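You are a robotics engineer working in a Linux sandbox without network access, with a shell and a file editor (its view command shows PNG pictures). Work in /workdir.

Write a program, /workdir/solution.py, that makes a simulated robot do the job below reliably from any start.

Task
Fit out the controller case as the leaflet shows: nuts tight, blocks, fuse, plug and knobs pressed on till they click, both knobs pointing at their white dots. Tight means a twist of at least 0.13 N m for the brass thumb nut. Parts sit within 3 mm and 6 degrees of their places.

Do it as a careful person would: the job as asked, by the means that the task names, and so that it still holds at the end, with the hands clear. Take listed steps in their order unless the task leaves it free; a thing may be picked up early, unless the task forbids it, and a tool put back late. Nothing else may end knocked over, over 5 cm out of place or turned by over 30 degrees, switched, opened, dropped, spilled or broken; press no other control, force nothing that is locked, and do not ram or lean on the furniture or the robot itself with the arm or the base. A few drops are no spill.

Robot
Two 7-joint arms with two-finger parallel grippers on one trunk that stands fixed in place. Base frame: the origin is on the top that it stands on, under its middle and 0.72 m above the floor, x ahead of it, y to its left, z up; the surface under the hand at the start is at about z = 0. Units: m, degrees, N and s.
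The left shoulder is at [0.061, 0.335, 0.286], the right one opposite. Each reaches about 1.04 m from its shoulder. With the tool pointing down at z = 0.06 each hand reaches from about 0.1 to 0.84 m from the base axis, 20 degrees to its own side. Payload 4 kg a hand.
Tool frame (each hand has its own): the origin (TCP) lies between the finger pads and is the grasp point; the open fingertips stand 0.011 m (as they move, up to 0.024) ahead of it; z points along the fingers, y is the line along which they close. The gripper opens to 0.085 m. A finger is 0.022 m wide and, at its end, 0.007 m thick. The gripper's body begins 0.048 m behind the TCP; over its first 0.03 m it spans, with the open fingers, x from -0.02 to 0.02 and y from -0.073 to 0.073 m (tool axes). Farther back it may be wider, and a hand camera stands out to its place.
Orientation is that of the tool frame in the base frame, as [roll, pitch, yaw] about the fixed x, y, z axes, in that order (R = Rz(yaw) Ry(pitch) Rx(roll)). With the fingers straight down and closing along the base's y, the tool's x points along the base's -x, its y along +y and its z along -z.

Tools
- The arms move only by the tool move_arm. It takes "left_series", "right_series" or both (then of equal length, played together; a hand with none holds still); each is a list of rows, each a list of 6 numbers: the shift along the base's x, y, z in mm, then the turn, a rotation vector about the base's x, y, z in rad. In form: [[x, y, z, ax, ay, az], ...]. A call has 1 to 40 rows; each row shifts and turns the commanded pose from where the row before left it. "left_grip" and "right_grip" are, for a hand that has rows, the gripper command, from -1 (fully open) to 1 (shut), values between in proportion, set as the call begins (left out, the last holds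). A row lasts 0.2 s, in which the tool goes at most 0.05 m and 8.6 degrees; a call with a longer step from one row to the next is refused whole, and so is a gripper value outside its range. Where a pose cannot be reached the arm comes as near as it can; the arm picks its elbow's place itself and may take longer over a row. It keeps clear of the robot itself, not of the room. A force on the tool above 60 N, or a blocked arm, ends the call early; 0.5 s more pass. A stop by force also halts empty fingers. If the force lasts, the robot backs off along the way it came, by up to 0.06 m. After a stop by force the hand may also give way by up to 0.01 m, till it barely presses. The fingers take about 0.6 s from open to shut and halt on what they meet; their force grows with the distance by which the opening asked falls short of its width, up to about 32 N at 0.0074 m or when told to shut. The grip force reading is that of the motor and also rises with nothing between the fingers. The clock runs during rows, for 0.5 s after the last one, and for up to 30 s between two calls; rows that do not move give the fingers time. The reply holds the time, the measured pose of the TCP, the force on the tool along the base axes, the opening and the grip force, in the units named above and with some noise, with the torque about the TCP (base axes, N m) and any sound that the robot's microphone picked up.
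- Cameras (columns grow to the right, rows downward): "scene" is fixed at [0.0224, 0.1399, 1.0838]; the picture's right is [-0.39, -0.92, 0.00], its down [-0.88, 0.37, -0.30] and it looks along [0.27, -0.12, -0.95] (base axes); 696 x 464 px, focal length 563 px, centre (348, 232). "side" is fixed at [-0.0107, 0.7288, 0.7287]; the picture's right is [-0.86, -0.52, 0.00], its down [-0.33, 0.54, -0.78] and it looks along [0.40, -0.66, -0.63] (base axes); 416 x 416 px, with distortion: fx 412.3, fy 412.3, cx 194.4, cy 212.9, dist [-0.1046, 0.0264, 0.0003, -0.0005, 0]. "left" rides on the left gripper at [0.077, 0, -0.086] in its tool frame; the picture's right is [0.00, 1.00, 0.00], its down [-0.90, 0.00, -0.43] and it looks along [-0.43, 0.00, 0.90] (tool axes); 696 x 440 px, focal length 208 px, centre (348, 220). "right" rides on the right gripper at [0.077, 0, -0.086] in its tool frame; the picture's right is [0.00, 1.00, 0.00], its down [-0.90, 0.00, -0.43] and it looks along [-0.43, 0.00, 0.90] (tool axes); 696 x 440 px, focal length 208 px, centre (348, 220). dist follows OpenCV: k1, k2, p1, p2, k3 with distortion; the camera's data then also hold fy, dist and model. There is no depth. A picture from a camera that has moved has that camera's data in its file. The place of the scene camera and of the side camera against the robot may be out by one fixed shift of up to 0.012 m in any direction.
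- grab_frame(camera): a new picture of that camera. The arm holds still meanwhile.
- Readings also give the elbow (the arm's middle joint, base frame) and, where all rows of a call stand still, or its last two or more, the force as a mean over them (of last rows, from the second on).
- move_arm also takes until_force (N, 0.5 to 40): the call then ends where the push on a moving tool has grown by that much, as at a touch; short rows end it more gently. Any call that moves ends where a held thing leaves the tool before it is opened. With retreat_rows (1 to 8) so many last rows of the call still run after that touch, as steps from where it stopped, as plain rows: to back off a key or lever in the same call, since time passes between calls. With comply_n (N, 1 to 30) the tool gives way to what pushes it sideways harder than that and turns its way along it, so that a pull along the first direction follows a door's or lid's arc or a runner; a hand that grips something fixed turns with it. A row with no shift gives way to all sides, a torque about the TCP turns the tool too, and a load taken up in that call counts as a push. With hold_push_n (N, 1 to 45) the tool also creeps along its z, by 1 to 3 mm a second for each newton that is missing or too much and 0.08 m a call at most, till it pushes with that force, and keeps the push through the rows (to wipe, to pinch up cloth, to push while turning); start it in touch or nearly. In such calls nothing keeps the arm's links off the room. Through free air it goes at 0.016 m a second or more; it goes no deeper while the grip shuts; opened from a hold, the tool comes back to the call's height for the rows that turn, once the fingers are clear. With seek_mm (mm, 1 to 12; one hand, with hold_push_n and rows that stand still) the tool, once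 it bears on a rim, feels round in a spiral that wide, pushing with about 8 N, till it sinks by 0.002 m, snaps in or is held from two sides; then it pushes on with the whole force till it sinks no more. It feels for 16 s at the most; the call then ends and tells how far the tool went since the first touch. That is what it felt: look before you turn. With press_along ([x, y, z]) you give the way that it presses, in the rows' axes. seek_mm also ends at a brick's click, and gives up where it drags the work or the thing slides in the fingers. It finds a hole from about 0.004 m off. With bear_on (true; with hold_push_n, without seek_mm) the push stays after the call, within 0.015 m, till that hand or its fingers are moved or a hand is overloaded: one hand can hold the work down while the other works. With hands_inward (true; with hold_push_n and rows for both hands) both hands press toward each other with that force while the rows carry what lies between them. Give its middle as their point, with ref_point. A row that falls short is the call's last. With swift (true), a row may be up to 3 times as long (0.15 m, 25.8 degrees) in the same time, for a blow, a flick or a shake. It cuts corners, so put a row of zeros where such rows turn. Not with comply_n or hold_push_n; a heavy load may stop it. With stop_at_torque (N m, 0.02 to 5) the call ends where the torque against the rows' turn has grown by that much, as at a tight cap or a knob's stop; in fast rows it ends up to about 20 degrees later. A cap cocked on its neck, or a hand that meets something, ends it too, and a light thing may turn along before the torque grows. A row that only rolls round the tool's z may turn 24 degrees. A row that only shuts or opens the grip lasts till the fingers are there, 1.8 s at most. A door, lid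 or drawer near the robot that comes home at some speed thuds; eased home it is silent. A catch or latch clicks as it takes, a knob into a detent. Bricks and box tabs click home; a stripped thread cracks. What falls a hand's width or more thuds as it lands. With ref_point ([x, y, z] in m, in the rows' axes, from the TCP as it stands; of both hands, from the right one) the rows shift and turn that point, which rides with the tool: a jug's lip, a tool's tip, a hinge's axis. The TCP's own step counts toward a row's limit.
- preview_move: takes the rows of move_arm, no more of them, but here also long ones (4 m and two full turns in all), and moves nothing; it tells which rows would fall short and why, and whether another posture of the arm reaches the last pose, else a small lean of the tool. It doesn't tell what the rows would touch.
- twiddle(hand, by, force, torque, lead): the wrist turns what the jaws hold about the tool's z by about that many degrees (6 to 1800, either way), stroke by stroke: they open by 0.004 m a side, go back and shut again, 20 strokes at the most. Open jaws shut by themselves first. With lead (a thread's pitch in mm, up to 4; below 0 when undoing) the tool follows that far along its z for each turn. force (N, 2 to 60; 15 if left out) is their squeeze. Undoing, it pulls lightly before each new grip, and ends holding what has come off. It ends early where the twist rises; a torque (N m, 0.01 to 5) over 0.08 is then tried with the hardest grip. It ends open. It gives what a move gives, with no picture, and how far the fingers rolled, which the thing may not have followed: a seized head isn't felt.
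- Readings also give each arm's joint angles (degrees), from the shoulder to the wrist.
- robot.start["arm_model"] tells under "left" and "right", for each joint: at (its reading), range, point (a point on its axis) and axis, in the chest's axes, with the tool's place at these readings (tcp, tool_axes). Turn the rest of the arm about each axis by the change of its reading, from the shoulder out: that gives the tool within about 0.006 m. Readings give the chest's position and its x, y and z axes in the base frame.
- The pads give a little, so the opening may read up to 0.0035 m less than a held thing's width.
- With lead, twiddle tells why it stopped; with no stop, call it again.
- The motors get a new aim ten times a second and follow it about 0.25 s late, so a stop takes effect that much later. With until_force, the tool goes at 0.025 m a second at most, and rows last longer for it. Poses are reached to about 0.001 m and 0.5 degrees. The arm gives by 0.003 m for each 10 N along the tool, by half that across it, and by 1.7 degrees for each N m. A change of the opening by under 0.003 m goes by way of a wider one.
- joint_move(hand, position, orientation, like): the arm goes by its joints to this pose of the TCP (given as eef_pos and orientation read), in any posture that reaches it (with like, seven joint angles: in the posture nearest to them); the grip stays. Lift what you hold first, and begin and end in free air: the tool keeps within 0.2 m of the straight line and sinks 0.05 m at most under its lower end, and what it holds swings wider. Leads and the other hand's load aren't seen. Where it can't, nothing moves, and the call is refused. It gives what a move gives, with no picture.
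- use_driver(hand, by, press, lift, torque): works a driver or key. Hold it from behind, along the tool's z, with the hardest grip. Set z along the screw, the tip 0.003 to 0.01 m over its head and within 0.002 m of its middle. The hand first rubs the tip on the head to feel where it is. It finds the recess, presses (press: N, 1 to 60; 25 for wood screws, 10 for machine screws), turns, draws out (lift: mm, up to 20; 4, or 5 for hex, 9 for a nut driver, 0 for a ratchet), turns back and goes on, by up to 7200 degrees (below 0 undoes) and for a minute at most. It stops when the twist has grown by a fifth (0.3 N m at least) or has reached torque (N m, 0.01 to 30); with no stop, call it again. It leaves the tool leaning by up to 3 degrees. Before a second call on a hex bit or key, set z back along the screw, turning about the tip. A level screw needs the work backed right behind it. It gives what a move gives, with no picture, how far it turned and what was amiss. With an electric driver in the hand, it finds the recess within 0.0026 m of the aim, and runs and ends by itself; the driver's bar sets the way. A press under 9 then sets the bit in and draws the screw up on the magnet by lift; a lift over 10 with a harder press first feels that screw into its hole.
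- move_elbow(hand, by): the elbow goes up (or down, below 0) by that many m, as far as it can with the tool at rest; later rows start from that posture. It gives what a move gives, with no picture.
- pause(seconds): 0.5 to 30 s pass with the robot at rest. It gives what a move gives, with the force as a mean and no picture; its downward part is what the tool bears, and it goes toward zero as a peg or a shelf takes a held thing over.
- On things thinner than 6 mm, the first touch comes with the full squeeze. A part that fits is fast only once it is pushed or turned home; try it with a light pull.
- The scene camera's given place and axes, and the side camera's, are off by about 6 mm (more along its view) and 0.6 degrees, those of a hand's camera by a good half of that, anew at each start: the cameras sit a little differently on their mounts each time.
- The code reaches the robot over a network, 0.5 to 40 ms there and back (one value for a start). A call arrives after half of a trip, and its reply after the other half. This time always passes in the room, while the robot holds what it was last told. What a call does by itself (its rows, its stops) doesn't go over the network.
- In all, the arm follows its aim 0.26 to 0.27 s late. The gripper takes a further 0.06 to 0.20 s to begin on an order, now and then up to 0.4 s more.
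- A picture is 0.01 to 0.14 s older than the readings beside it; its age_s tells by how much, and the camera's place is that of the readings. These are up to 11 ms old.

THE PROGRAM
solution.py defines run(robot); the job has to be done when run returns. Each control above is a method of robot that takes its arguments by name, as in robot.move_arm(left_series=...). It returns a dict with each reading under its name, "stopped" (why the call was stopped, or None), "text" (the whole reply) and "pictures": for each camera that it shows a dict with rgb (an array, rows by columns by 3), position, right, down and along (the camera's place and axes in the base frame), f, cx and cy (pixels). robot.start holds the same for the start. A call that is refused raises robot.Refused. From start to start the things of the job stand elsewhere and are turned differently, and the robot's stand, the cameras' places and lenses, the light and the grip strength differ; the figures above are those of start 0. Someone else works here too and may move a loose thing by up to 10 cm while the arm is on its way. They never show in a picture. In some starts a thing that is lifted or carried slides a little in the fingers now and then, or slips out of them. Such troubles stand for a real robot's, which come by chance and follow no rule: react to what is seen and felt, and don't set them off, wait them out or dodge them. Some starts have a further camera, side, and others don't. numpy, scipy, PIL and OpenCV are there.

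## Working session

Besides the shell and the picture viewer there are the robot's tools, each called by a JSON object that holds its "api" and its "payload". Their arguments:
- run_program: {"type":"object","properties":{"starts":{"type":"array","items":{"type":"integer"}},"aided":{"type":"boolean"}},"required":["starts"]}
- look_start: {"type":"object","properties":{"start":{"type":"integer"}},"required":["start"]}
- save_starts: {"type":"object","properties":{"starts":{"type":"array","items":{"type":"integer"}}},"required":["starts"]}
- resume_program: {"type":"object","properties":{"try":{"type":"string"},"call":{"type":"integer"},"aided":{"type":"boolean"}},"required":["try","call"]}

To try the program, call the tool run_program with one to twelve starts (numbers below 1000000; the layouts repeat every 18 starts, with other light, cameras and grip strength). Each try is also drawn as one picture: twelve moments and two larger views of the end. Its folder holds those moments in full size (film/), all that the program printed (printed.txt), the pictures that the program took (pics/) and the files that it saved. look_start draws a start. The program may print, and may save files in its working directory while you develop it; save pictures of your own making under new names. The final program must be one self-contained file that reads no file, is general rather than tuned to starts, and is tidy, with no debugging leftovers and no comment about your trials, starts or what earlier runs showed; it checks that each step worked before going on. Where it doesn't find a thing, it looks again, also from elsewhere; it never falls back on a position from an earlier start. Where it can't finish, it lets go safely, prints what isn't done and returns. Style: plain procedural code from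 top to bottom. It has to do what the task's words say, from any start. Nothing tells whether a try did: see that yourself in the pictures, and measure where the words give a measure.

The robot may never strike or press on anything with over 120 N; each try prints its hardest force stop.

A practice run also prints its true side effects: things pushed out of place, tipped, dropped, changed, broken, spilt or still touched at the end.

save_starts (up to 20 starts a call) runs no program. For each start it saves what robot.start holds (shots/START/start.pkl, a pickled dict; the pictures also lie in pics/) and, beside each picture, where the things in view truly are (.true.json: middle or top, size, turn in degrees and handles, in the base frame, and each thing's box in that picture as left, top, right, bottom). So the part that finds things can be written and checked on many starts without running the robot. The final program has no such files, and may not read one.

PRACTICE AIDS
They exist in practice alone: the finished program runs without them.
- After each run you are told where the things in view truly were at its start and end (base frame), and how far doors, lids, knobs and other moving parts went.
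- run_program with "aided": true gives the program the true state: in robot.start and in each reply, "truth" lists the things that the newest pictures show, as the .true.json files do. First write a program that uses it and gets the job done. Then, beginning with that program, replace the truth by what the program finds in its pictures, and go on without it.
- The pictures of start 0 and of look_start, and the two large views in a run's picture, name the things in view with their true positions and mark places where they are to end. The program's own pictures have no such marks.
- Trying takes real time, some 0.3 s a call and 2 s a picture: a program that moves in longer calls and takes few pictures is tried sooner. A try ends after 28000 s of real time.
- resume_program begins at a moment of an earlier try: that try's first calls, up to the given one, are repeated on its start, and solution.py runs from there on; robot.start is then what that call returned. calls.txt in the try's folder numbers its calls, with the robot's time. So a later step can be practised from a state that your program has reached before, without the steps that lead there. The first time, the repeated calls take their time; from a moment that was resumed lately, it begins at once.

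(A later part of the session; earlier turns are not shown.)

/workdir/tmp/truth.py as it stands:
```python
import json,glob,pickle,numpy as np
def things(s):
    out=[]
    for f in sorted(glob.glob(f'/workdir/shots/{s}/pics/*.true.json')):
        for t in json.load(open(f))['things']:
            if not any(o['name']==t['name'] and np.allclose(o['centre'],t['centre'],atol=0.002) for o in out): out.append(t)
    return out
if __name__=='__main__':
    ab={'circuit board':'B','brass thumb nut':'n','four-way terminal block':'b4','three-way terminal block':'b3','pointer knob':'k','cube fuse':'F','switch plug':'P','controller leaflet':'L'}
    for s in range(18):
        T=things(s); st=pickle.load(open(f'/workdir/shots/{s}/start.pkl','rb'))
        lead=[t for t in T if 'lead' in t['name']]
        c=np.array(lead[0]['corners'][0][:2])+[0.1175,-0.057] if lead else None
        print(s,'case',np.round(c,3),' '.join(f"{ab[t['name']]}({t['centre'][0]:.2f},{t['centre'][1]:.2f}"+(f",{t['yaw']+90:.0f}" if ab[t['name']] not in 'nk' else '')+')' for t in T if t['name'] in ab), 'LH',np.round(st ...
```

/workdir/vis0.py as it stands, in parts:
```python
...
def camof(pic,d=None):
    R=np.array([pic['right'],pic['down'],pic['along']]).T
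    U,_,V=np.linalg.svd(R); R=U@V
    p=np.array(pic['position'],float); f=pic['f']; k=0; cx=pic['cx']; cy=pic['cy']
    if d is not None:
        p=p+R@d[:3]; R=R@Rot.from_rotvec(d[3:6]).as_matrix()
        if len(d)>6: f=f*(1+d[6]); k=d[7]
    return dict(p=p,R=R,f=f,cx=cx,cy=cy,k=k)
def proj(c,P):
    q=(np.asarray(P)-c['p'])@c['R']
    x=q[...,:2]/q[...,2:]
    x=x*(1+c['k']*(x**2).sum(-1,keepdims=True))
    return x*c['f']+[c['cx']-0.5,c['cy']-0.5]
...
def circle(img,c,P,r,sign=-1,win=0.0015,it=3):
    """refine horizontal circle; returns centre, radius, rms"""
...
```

View /workdir/tmp/a.png

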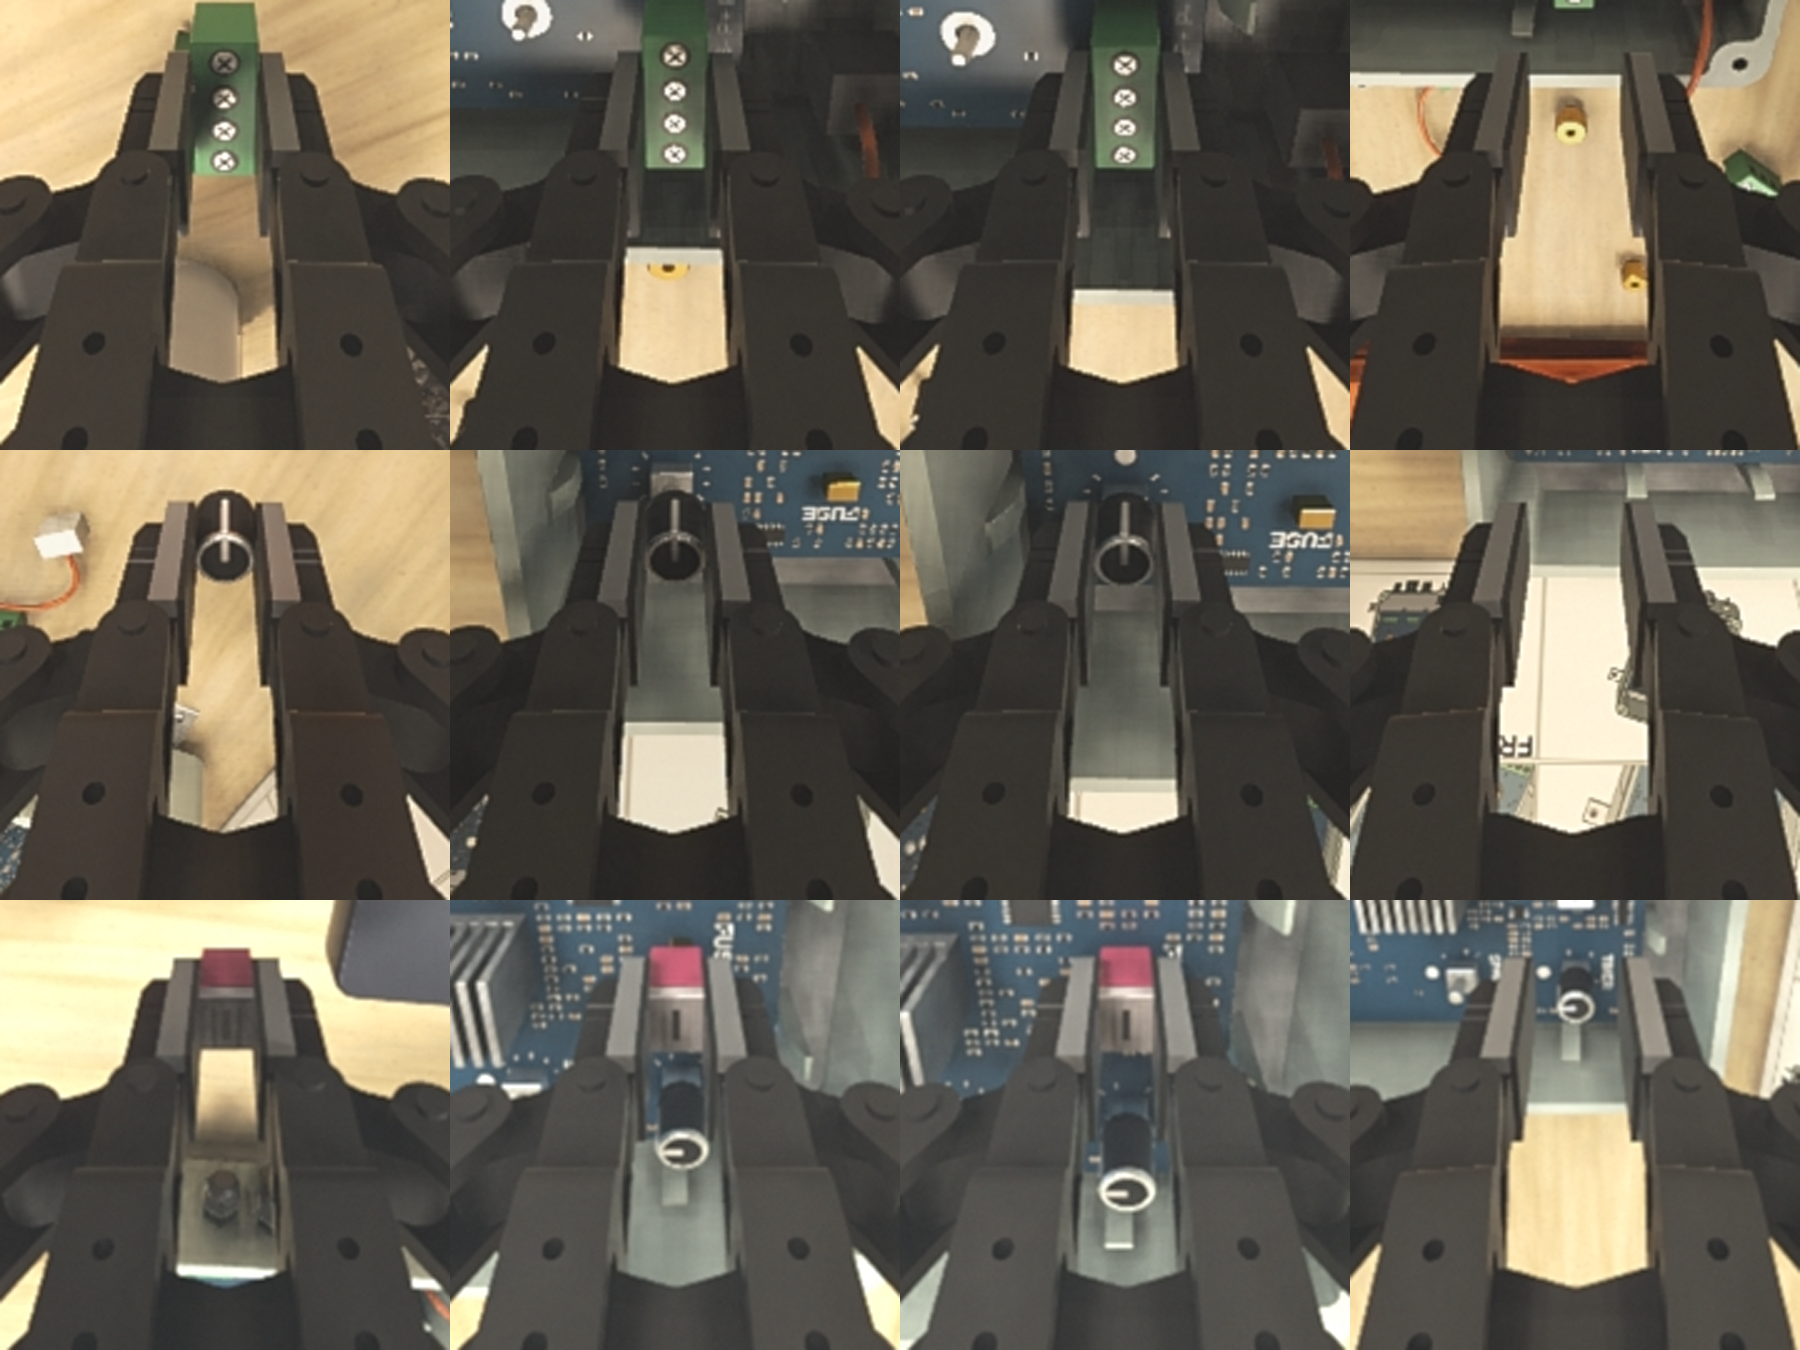

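View /workdir/tmp/b.png

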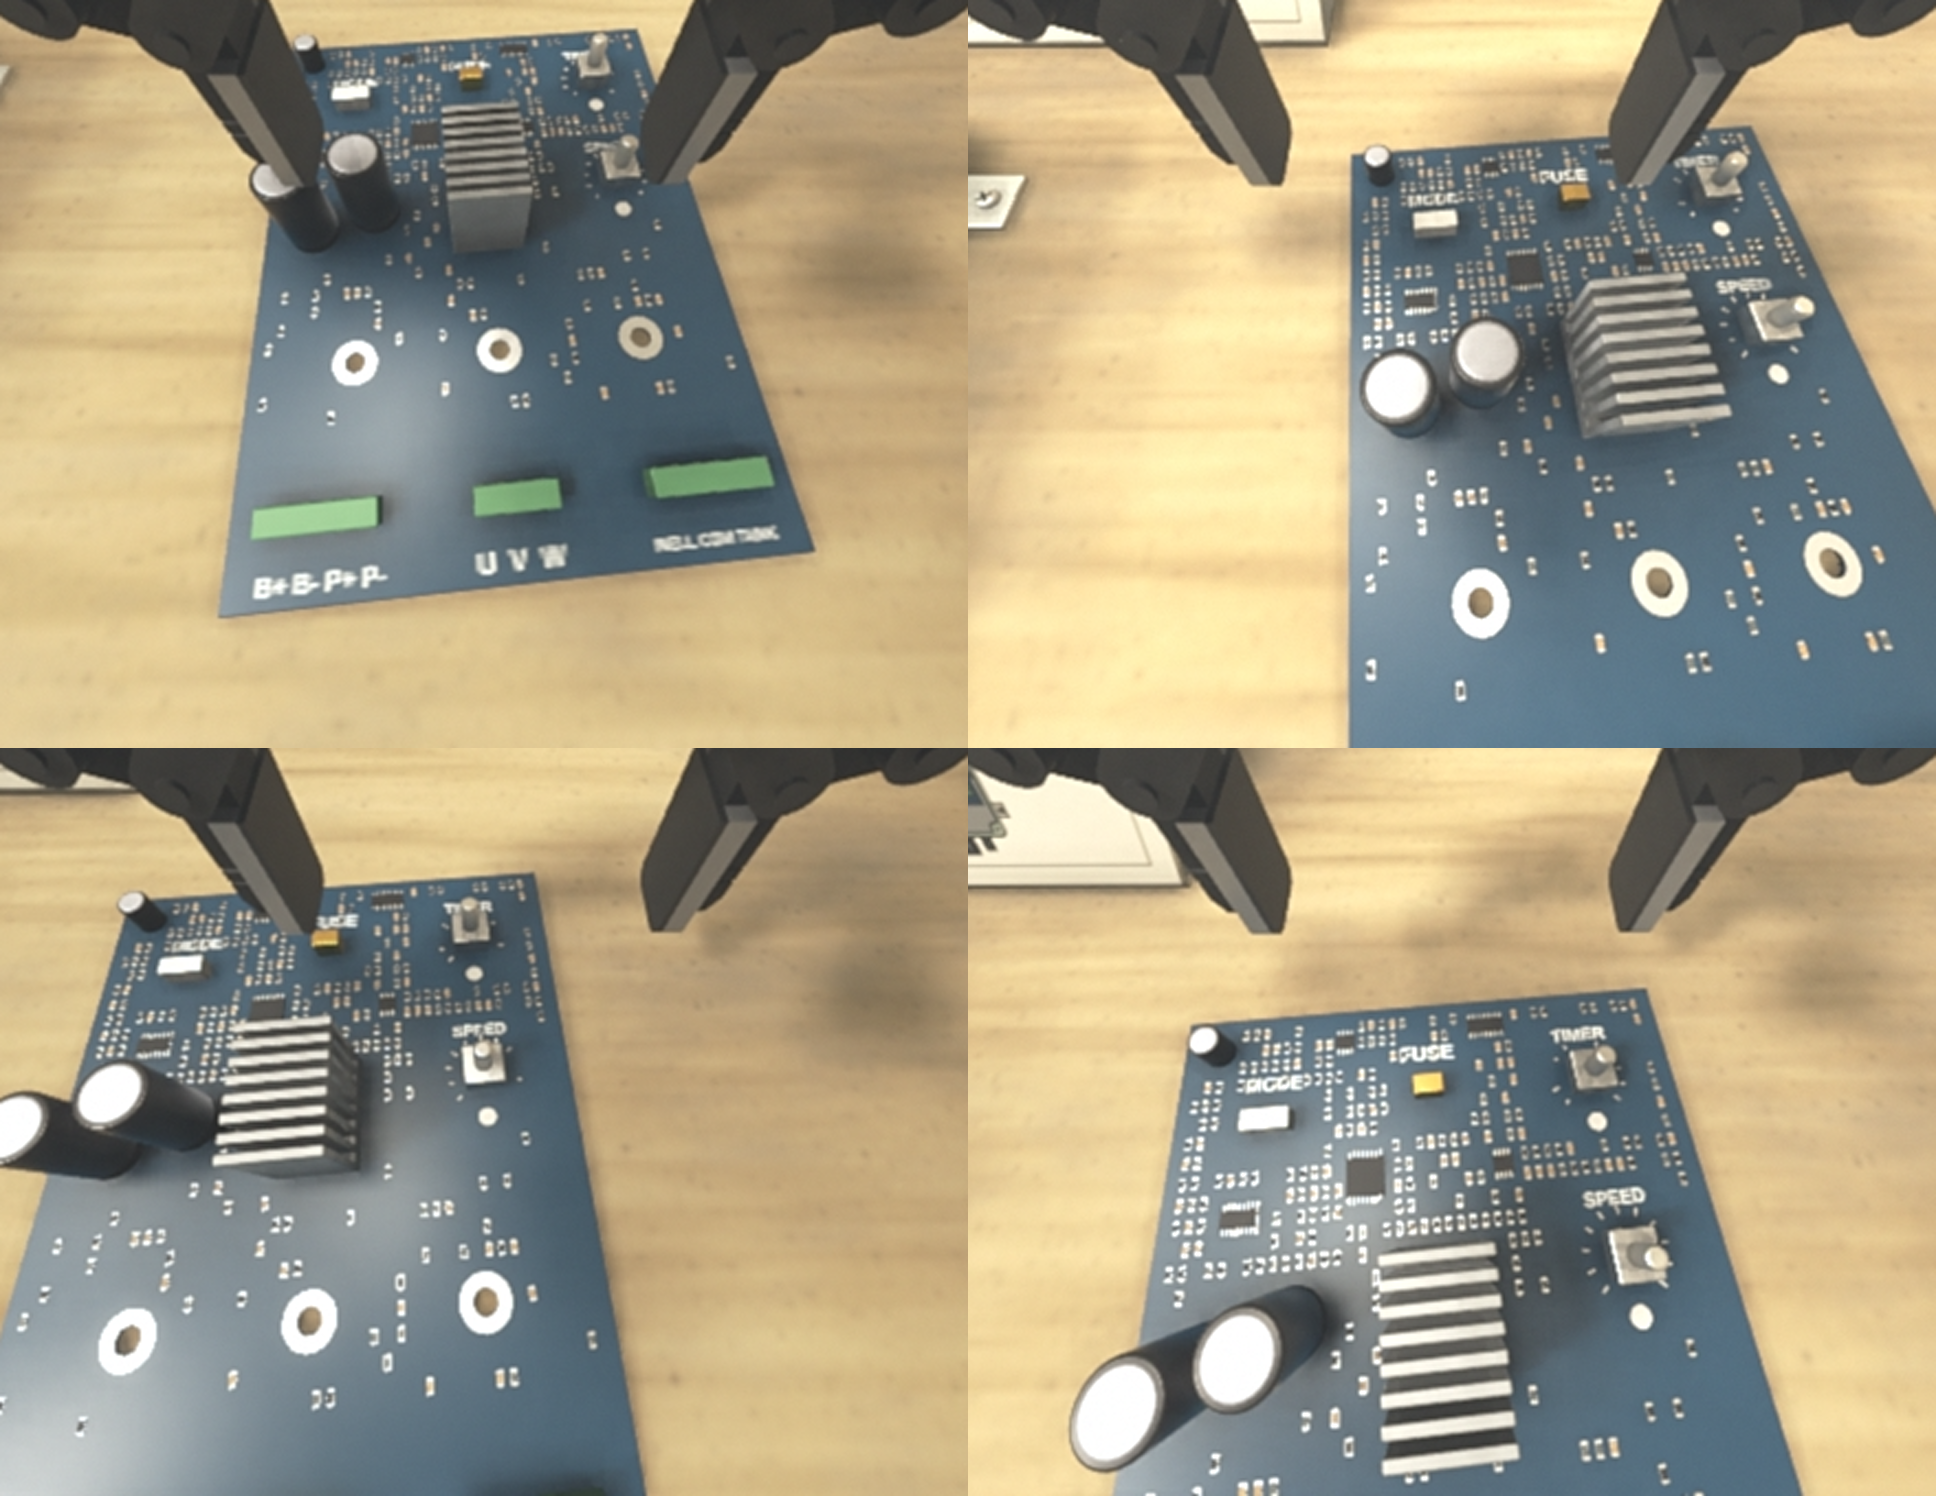

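```bash
cd /workdir; for r in 006 007 008 009 010; do echo == $r; cut -c1-260 runs/${r}_start0/printed.txt | head -40; done; df -h /workdir | tail -1
```

```text
== 006
go right [ 0.43 -0.3   0.15] err [ 3.1 -0.8  3.3] [-0.   0.1  0. ] None t 3.6 F [0.0, 0.5, 0.1] gap 0.0851 q7 102.3
go right [ 0.443 -0.3    0.08 ] err [3.2 0.6 3.3] [-0.1  0.3 -0. ] None t 4.6 F [0.4, -0.7, 0.6] gap 0.0499 q7 107.3
go right [ 0.443 -0.3    0.08 ] err [3.3 0.7 3.8] [-0.   0.1  0. ] None t 5.4 F [1.0, 0.0, -1.1] gap 0.0503 q7 107.4
   settled 3 [-1.4  0.1  0.2]
go right [ 0.441  -0.2984  0.0355] err [-0.8  0.2 -0.1] [-0.   0.2  0. ] None t 11.6 F [0.5, 0.7, -0.3] gap 0.0499 q7 109.7
 pos [0.4402, -0.2982, 0.0354] [-179.8, 0.0, 95.0] F [0.5, 0.7, -0.3] T [-0.01, 0.01, -0.04] gap 0.0499 0.0 | None [] 11.6
go right [ 0.441  -0.2984  0.0355] err [-0.3 -0.5  0.1] [ 0.  -0.2  0. ] None t 12.7 F [-0.2, 0.3, -0.5] gap 0.0342 q7 110.1
 pos [0.4407, -0.2989, 0.0356] [179.8, 0.0, 95.0] F [-0.2, 0.3, -0.5] T [-0.04, -0.06, -0.02] gap 0.0342 32.1 | None [] 12.7
go right [ 0.441  -0.2984  0.1355] err [-1.9 -0.1 -0.6] [ 0. -0.  0.] None t 14.9 F [0.3, 0.6, -2.3] gap 0.0342 q7 103.5
 pos [0.4391, -0.2985, 0.1349] [180.0, 0.0, 95.0] F [0.3, 0.6, -2.3] T [0.04, -0.04, 0.01] gap 0.0342 32.0 | None [] 14.9
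go right [0.4165 0.0109 0.1356] err [ 0.3 -0.5  0. ] [-0.   0.2  0.3] None t 18.8 F [1.6, 0.0, -2.3] gap 0.0342 q7 60.1
   settled 3 [0.1 0.2 0.3]
go right [0.4163 0.0114 0.0964] err [ 1.2 -1.3  0.7] [-0.2  0.1  0.1] None t 24.0 F [0.1, -0.1, -2.4] gap 0.0342 q7 60.8
 pos [0.4175, 0.0101, 0.0971] [179.7, 0.2, 90.3] F [0.1, -0.1, -2.4] T [0.0, -0.02, 0.01] gap 0.0342 31.8 | None [] 24.0
go right [0.4163 0.0114 0.0894] err [ 0.8 -1.3  0.4] [-0.2  0.1  0.2] None t 25.0 F [0.7, 0.5, -2.3] gap 0.0342 q7 61.0
 pos [0.4171, 0.0101, 0.0898] [179.7, 0.2, 90.4] F [0.7, 0.5, -2.3] T [-0.03, 0.0, -0.01] gap 0.0342 31.5 | None [] 25.0
go right [0.4163 0.0114 0.0824] err [ 1.1 -0.6  0.6] [-0.2  0.1  0.2] None t 26.0 F [-0.1, -0.1, -2.8] gap 0.0342 q7 61.1
 pos [0.4174, 0.0108, 0.083] [179.7, 0.2, 90.4] F [-0.1, -0.1, -2.8] T [0.02, 0.0, -0.01] gap 0.0342 31.2 | None [] 26.0
go right [0.4163 0.0114 0.0754] err [0.8 0.1 0.3] [ 0.   0.1 -0.1] None t 26.9 F [0.9, 2.8, -1.4] gap 0.0342 q7 61.2
 pos [0.4171, 0.0115, 0.0757] [179.7, 0.0, 90.1] F [0.9, 2.8, -1.4] T [0.03, 0.05, -0.12] gap 0.0342 31.5 | None [] 26.9
go right [0.4163 0.0114 0.0684] err [ 0.8  0.  -0.3] [ 0.   0.1 -0.1] None t 27.9 F [0.1, 2.1, -2.7] gap 0.0342 q7 61.4
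 pos [0.4171, 0.0114, 0.0681] [179.7, 0.0, 90.1] F [0.1, 2.1, -2.7] T [0.08, -0.06, -0.11] gap 0.0342 31.7 | None [] 27.9
go right [0.4163 0.0114 0.0614] err [1.2 0.1 5.2] [ 0.   0.1 -0.1] stopped in row 2 (right hand): the force on the tool changed by as much as was asked; the commanded pose now lies on the row's line, as far along as the tool got t 29.1 F [-0.6, 0.9, -0.4] gap 
 pos [0.4175, 0.0115, 0.0666] [179.7, 0.0, 90.1] F [-0.6, 0.9, -0.4] T [0.02, 0.04, -0.01] gap 0.0342 31.6 | stopped in row 2 (right hand): the force on the tool changed by as much as was asked; the commanded pose now lies on the row's line, as far along as th
board underside z 0.031000000000000007
go right [0.4175 0.0115 0.0666] err [0.  0.  0.1] [0. 0. 0.] None t 30.2 F [0.5, 0.4, 0.4] gap 0.0505 q7 61.3
 pos [0.4175, 0.0115, 0.0667] [179.7, 0.0, 90.1] F [0.5, 0.4, 0.4] T [-0.01, 0.04, 0.02] gap 0.0505 0.0 | None [] 30.2
go right [0.4175 0.0115 0.1466] err [-1.4  0.5 -0.8] [0. 0. 0.] None t 31.6 F [-1.1, 0.2, -0.2] gap 0.0505 q7 57.9
{'name': 'circuit board', 'centre': [0.405, 0.01, 0.049], 'size': [0.155, 0.203, 0.036], 'yaw': -90.0, 'tilt': 0, 'foot_top_z': [0.031, 0.067]}
go right [ 0.35 -0.3   0.25] err [-4.7  0.5  1.1] [ 0.1  0.  -0. ] None t 34.2 F [-0.4, -0.5, -0.1] gap 0.0505 q7 84.8
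go left [0.379 0.336 0.12 ] err [-0.8  5.   6.4] [ 0.1 -0.  -3.1] None t 37.6 F [-0.7, -0.3, 0.4] gap 0.0348 q7 -175.5
go left [0.379 0.336 0.06 ] err [-2.4  5.7  7. ] [-0.3 -0.1 -3.1] None t 38.7 F [0.1, -0.3, 0.3] gap 0.0348 q7 -175.6
go left [0.379 0.336 0.06 ] err [-2.4  5.6  6.7] [-0.3 -0.2 -3.1] None t 39.7 F [0.4, 0.1, 0.0] gap 0.0348 q7 -175.6
   settled 3 [-1.6  2.4  0.2]
go left [ 0.3885  0.3168 -0.0059] err [-11.   21.6  66.2] [-0.4 -0.7 -3.6] None t 43.7 F [-1.0, 0.3, 0.3] gap 0.0348 q7 -175.7
table pos [0.3775, 0.3384, 0.0603] [-179.3, -0.4, -93.6] F [-1.0, 0.3, 0.3] T [-0.02, 0.01, 0.02] gap 0.0348 0.0 | None [] 43.7
go left [ 0.3885  0.3168 -0.0019] err [-11.2  21.3  66.8] [-0.4 -0.7 -3.6] None t 44.5 F [-0.2, -0.8, 0.4] gap 0.0348 q7 -175.6
 pos [0.3773, 0.3381, 0.0649] [-179.3, -0.4, -93.6] F [-0.2, -0.8, 0.4] T [0.03, 0.01, 0.0] gap 0.0348 0.0 | None [] 44.5
go left [ 0.3885  0.3168 -0.0019] err [-11.1  21.3  66.9] [-0.4 -0.7 -4.1] None t 45.6 F [-0.6, -0.5, -1.0] gap 0.0 q7 -175.1
 pos [0.3774, 0.3381, 0.065] [-179.3, -0.4, -94.1] F [-0.6, -0.5, -1.0] T [-0.01, 0.0, 0.02] gap 0.0 25.6 | None [] 45.6
== 007
jm left [0.379 0.336 0.12 ] err [ 0.4 -0.1  0.1] [0.3 0.1 0. ] dq [ 2. -0.  3. -0. -1.  0.  1.] q7 -89 dt 4.3 None
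go left [0.379 0.336 0.12 ] err [ 0.2 -0.1 -0.1] [0.3 0.1 0.1]  t 39.6 F [-0.5, -0.4, -1.1] gap 0.0345 q7 -87.6
go left [0.379 0.336 0.06 ] err [-1.4  0.2 -1.1] [0.1 0.1 0. ]  t 40.7 F [-0.2, -0.2, -0.7] gap 0.0345 q7 -86.1
go left [0.379 0.336 0.06 ] err [-1.  -0.1 -0.8] [ 0.1 -0.1 -0. ]  t 41.5 F [0.2, 0.0, -0.1] gap 0.0345 q7 -86.1
   settled 3 [ 0.  -0.2  0.3]
go left [0.3798 0.3354 0.016 ] err [0.9 0.4 7. ] [-0.   0.   0.1] stopped in row 9 (le t 46.3 F [0.1, 0.7, 1.0] gap 0.0345 q7 -85.2
table pos [0.3807, 0.3358, 0.023] [-180.0, 0.0, 90.1] F [0.1, 0.7, 1.0] T [-0.01, 0.02, 0.03] gap 0.0345 0.0 | stopped in row 9 (left hand): the force on the tool changed by as much as was asked; the commanded pose now lies on the row's line, as far along as t
go left [0.3807 0.3358 0.028 ] err [-1.8 -1.3  0.1] [ 0.1  0.  -0.1]  t 47.0 F [0.3, -0.2, 0.6] gap 0.0345 q7 -85.3
 pos [0.3789, 0.3345, 0.0281] [-180.0, -0.1, 90.0] F [0.3, -0.2, 0.6] T [0.01, -0.04, -0.03] gap 0.0345 0.0 |  [] 47.0
go left [0.3807 0.3358 0.028 ] err [-1.7 -1.2  0.4] [ 0.1 -0.1 -0.1]  t 48.2 F [0.3, -1.1, 0.5] gap 0.0177 q7 -85.3
 pos [0.379, 0.3346, 0.0284] [179.9, -0.1, 90.0] F [0.3, -1.1, 0.5] T [0.0, 0.02, -0.02] gap 0.0177 32.1 |  [] 48.2
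go left [0.3807 0.3358 0.138 ] err [-0.8 -1.   0.7] [ 0.1 -0.1 -0. ]  t 50.0 F [-0.1, -0.4, -0.4] gap 0.0177 q7 -86.7
jm left [0.365 0.011 0.138] err [-0.3  0.2 -0.5] [ 0.1 -0.1 -0. ] dq [ 0.  0.  0.  0. -0.  0.  0.] q7 -136 dt 3.3 None
go left [0.3645 0.0109 0.0784] err [ 0.7  0.4 -0.9] [ 0.1  0.  -0. ]  t 54.3 F [0.1, -1.0, -0.3] gap 0.0177 q7 -135.7
   settled 3 [ 0.3 -0.2  0.3]
go left [0.3645 0.0114 0.0589] err [ 0.2 -1.5 11.4] [ 0.   0.1 -0.1] stopped in row 7 (le t 59.4 F [-0.8, -1.9, -1.7] gap 0.0177 q7 -136.5
stud pos [0.3647, 0.0099, 0.0703] [-180.0, 0.0, 89.9] F [-0.8, -1.9, -1.7] T [-0.06, 0.02, -0.02] gap 0.0177 31.7 | stopped in row 7 (left hand): the force on the tool changed by as much as was asked; the commanded pose now lies on the row's line, as far along
nut underside 0.0419
twiddle pos [0.3694, 0.012, 0.0706] [180.0, -0.1, -39.9] F [1.5, 0.4, 0.1] T [-0.01, -0.01, 0.02] gap 0.0001 25.8 | the grip shut on nothing ['fingers rolled: 310.0', 'strokes: 2'] 83.8
== 008
 pos [0.3647, 0.0105, 0.0719] [180.0, 0.0, 90.0] F [0.1, -1.7, 0.2] T [-0.05, 0.03, -0.01] gap 0.0176 31.8 | stopped in row 7 (left hand): the force on the tool changed by as much as was asked; the commanded pose now lies on the row's line, as far along as th 
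move_arm pos [0.3648, 0.0091, 0.0663] [179.8, 0.1, 90.5] F [0.4, 0.1, 0.7] T [0.05, -0.03, -0.03] gap 0.0176 31.2 | stopped in row 3 (left hand): it sank and bears again, or is held from two sides; the commanded pose is now the measured one ['the left tool wen
84.8]
right_elbow: [0.0666, -0.3326, 0.7072]
left joints allow a turn about the tool's z of: [360.0, -100.0]
the left tool went since the first touch: [0.0, 0.0, -0.0003]
chest position: [-0.0001, 0.0001, 0.286]
chest axes: [[1.0, 0.0, 0.0], [0.0, 1.0, 0.0], [0.0, 0.0, 1.0]]
stopped in row 3 (left hand): it sank and bears again, or is held from two sides; the commanded pose is now the measured one
move_arm pos [0.3644, 0.0092, 0.0662] [179.8, 0.0, 54.6] F [0.5, 0.4, 1.7] T [-0.01, 0.02, 0.01] gap 0.0176 31.6 |  [] 70.8
move_arm pos [0.3642, 0.0099, 0.0661] [179.9, 0.0, 18.6] F [-1.7, 0.4, 3.2] T [-0.07, 0.02, 0.03] gap 0.0176 31.6 |  [] 72.3
move_arm pos [0.3643, 0.0102, 0.066] [-179.8, 0.3, -17.3] F [-2.1, 2.4, 4.0] T [0.12, -0.03, 0.01] gap 0.0176 31.5 |  [] 73.8
move_arm pos [0.3647, 0.0107, 0.0661] [179.8, 0.3, -53.4] F [-2.2, 3.2, 3.5] T [0.14, -0.08, 0.01] gap 0.0176 32.1 |  [] 75.3
move_arm pos [0.3651, 0.0108, 0.066] [179.7, 0.3, -89.4] F [0.4, 2.4, 3.7] T [-0.01, -0.02, 0.01] gap 0.0176 31.8 |  [] 76.9
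move_arm pos [0.3655, 0.0105, 0.0657] [179.8, 0.4, -125.4] F [-0.7, 2.1, 5.7] T [0.02, 0.02, 0.03] gap 0.0176 31.9 |  [] 78.4
move_arm pos [0.3657, 0.0102, 0.0656] [179.6, 0.2, -161.4] F [0.8, 2.2, 2.7] T [-0.07, -0.07, 0.0] gap 0.0176 32.0 |  [] 79.9
move_arm pos [0.3655, 0.0097, 0.0655] [179.7, 0.3, 162.4] F [0.6, 1.6, 2.7] T [0.02, 0.01, 0.02] gap 0.0176 31.1 |  [] 81.4
move_arm pos [0.3655, 0.0098, 0.0655] [179.8, 0.4, 162.5] F [0.0, 0.6, 0.7] T [-0.02, 0.0, 0.02] gap 0.0176 31.5 | stopped in row 3 (left hand): the force on the tool changed by as much as was asked; the commanded pose now lies on the row's line, as far along 
== 009
twiddle pos [0.3649, 0.0095, 0.0635] [179.9, 0.9, 102.4] F [-0.1, 0.7, 0.4] T [0.03, -0.02, -0.02] gap 0.0273 0.1 |  ['fingers rolled: 780.0', 'strokes: 5'] 142.0
 -0.02, -0.02]
right_finger_gap: 0.0504
right_grip_force: 0.0
right_joint angles: [35.5, 0.1, 30.1, 117.5, 0.0, 62.1, 84.7]
right_elbow: [0.0666, -0.3326, 0.7072]
chest position: [-0.0001, 0.0001, 0.286]
chest axes: [[1.0, 0.0, 0.0], [0.0, 1.0, 0.0], [0.0, 0.0, 1.0]]
fingers rolled: 780.0
strokes: 5
go left [0.3649 0.0095 0.0635] err [0. 0. 0.] [0. 0. 0.]  t 143.6 F [0.9, -0.8, 1.1] gap 0.0171 q7 161.1
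 pos [0.3649, 0.0095, 0.0635] [179.9, 0.9, 102.4] F [0.9, -0.8, 1.1] T [0.03, -0.01, -0.01] gap 0.0171 31.8 |  [] 143.6
 pos [0.3649, 0.0095, 0.0635] [179.9, 0.9, 101.4] F [1.0, 0.5, -0.4] T [0.01, -0.01, 0.0] gap 0.0171 31.8 |  [] 145.2
 pos [0.3649, 0.0095, 0.0635] [179.9, 0.9, 100.4] F [0.3, -0.4, 0.5] T [0.01, -0.02, -0.02] gap 0.0171 31.8 |  [] 146.7
 pos [0.3649, 0.0095, 0.0635] [179.9, 0.9, 99.4] F [0.2, -0.6, -0.7] T [-0.02, -0.02, 0.0] gap 0.0171 31.3 |  [] 148.3
 pos [0.3649, 0.0095, 0.0635] [179.9, 0.8, 98.4] F [-2.8, 0.4, 0.9] T [-0.01, 0.0, -0.03] gap 0.0171 31.5 |  [] 149.8
 pos [0.3649, 0.0095, 0.0635] [179.9, 0.9, 97.5] F [0.3, 0.3, -2.7] T [-0.04, -0.02, 0.01] gap 0.0171 32.0 |  [] 152.2
 pos [0.3649, 0.0094, 0.0635] [179.9, 0.8, 96.5] F [1.9, 1.8, -3.2] T [-0.04, 0.0, -0.01] gap 0.0171 31.7 |  [] 153.8
time_s: 153.8
left_eef_pos: [0.3649, 0.0094, 0.0635]
left_orientation: [179.9, 0.8, 96.5]
left_ft_force: [1.9, 1.8, -3.2]
left_mean force: [0.92, 1.66, -2.67]
left_torque: [-0.04, 0.0, -0.01]
left_finger_gap: 0.0171
left_grip_force: 31.7
left_joint angles: [9.2, 55.3, -62.7, 105.2, 58.8, 58.4, 166.5]
left_elbow: [0.401, 0.284, 0.5316]
right_eef_pos: [0.3451, -0.3001, 0.2514]
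right_orientation: [179.7, 0.0, 90.1]
right_ft_force: [-0.6, 0.3, 0.6]
right_mean force: [-0.06, -0.12, 0.08]
right_torque: [-0.01, 0.05, -0.02]
right_finger_gap: 0.0504
right_grip_force: 0.0
right_joint angles: [35.5, 0.1, 30.1, 117.5, 0.0, 62.1, 84.8]
right_elbow: [0.0666, -0.3326, 0.7072]
left joints allow a turn about the tool's z of: [20.0, -360.0]
chest position: [-0.0001, 0.0001, 0.286]
chest axes: [[1.0, 0.0, -0.0001], [0.0, 1.0, 0.0], [0.0001, 0.0, 1.0]]
== 010
twiddle pos [0.365, 0.0103, 0.0622] [-179.7, 1.1, 102.1] F [0.7, -0.5, -0.4] T [-0.03, -0.02, 0.0] gap 0.0261 0.1 |  ['fingers rolled: 900.0', 'strokes: 6'] 212.5
jm left [0.216 0.226 0.13 ] err [-0.1  0.3  0.1] [ 0.   0.  -0.1] dq [-5.  0. -5. -0.  0.  0. -0.] q7 -124 dt 15.4 None
Traceback (most recent call last):
  File "solution.py", line 29, in run
    part(robot,h,'four-way terminal block',[0.216,0.226],[-0.081,0.052,0.008],0.015,(-90,90))
    ~~~~^^^^^^^^^^^^^^^^^^^^^^^^^^^^^^^^^^^^^^^^^^^^^^^^^^^^^^^^^^^^^^^^^^^^^^^^^^^^^^^^^^^^^
  File "solution.py", line 13, in part
    jm(robot,h,p,down(phi+rel)); t=find(robot,h,name,near); p=np.array(t['centre']); p[2]=zg
    ~~^^^^^^^^^^^^^^^^^^^^^^^^^
  File "/workdir/lib0.py", line 90, in jm
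    S.last=robot.joint_move(hand=h,position=[float(x) for x in p],orientation=list(Rot.from_matrix(R).as_euler('xyz',degrees=True)),like=[float(x) for x in q])
           ~~~~~~~~~~~~~~~~^^^^^^^^^^^^^^^^^^^^^^^^^^^^^^^^^^^^^^^^^^^^^^^^^^^^^^^^^^^^^^^^^^^^^^^^^^^^^^^^^^^^^^^^^^^^^^^^^^^^^^^^^^^^^^^^^^^^^^^^^^^^^^^^^^^^
Refused: it found no way there; nothing moved
/dev/vda        252G  1.6G   80G   2% /
```

```bash
cd /workdir; python - <<'E'
import pickle,numpy as np,sys
sys.path.insert(0,'tmp')
from truth import things
st=pickle.load(open('shots/0/start.pkl','rb'))
print([k for k in st])
for j in st['arm_model']['left']['joints'] if 'joints' in st['arm_model']['left'] else st['arm_model']['left']: print(j)
for s in range(18):
    T=things(s); print(s,set(t['foot_top_z'][0] for t in T if 'foot_top_z' in t and 'shirt' not in t['name']), set(t['name'] for t in T)-{'circuit board','brass thumb nut','four-way terminal block','three-way terminal block','pointer knob','cube fuse','switch plug','controller leaflet','orange switch lead','folded orange t-shirt'})
print({k:(v if k!='rgb' else v.shape) for k,v in st['pictures']['side'].items()})
print({k:(v if k!='rgb' else v.shape) for k,v in st['pictures']['scene'].items()})
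E
```

```text
['stopped', 'text', 'time_s', 'left_eef_pos', 'left_orientation', 'left_ft_force', 'left_torque', 'left_finger_gap', 'left_grip_force', 'left_joint angles', 'left_elbow', 'right_eef_pos', 'right_orientation', 'right_ft_force', 'right_torque', 'right_finger_gap', 'right_grip_force', 'right_joint angles', 'right_elbow', 'chest position', 'chest axes', 'pictures', 'arm_model']
at
range
point
axis
slides
tcp
tool_axes
0 {0.0} set()
1 {0.0} set()
2 {0.0} set()
3 {0.0} set()
4 {0.0} set()
5 {0.0} set()
6 {0.0} set()
7 {0.0} set()
8 {0.0} set()
9 {0.0} set()
10 {0.0} set()
11 {0.0} set()
12 {0.0} set()
13 {0.0} set()
14 {0.0} set()
15 {0.0} set()
16 {0.0} set()
17 {0.0} set()
{'position': array([-0.0107,  0.7288,  0.7287]), 'right': array([-0.8552, -0.5183,  0.    ]), 'down': array([-0.3273,  0.5401, -0.7753]), 'along': array([ 0.4018, -0.6631, -0.6316]), 'f': 412.3, 'cx': 194.4, 'cy': 212.9, 'fy': 412.3, 'dist': array([-0.1046,  0.0264,  0.0003, -0.0005,  0.    ]), 'model': 'radial', 'age_s': 0.105, 'rgb': (416, 416, 3)}
{'position': array([0.0224, 0.1399, 1.0838]), 'right': array([-0.3901, -0.9208,  0.    ]), 'down': array([-0.8791,  0.3724, -0.2974]), 'along': array([ 0.2738, -0.116 , -0.9548]), 'f': 563.2, 'cx': 348.0, 'cy': 232.0, 'age_s': 0.119, 'rgb': (464, 696, 3)}
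```

```bash
cd /workdir; python - <<'E'
import pickle,numpy as np,sys
st=pickle.load(open('shots/0/start.pkl','rb'))
print(st['arm_model']['left']['range'])
from vis0 import *
import cv2
# mast pole: lean from the oblique scene pictures
ims=[]
for s in (9,15,0,14):
    st=pickle.load(open(f'shots/{s}/start.pkl','rb'))
    for cam in ('scene',):
        pic=st['pictures'][cam]; c=camof(pic); im=pic['rgb'].copy()
        for lean,col in ((10,(255,0,0)),(15,(0,255,0)),(20,(0,0,255))):
            for z in np.arange(0.1,0.9,0.02):
                P=np.array([-0.005-(z-0.1)*np.tan(np.radians(lean)),0,z])
                if (P-c['p'])@c['R'][:,2]>0.05:
                    u=proj(c,P); cv2.circle(im,(int(u[0]),int(u[1])),2,col,-1)
        ims.append(im)
cv2.imwrite('tmp/a.png',np.vstack([np.hstack(ims[:2]),np.hstack(ims[2:])])[...,::-1])
E
```

```text
[[-175.0, 175.0], [-126.0, 126.0], [-175.0, 175.0], [2.0, 145.0], [-175.0, 175.0], [-117.0, 117.0], [-175.0, 175.0]]
```

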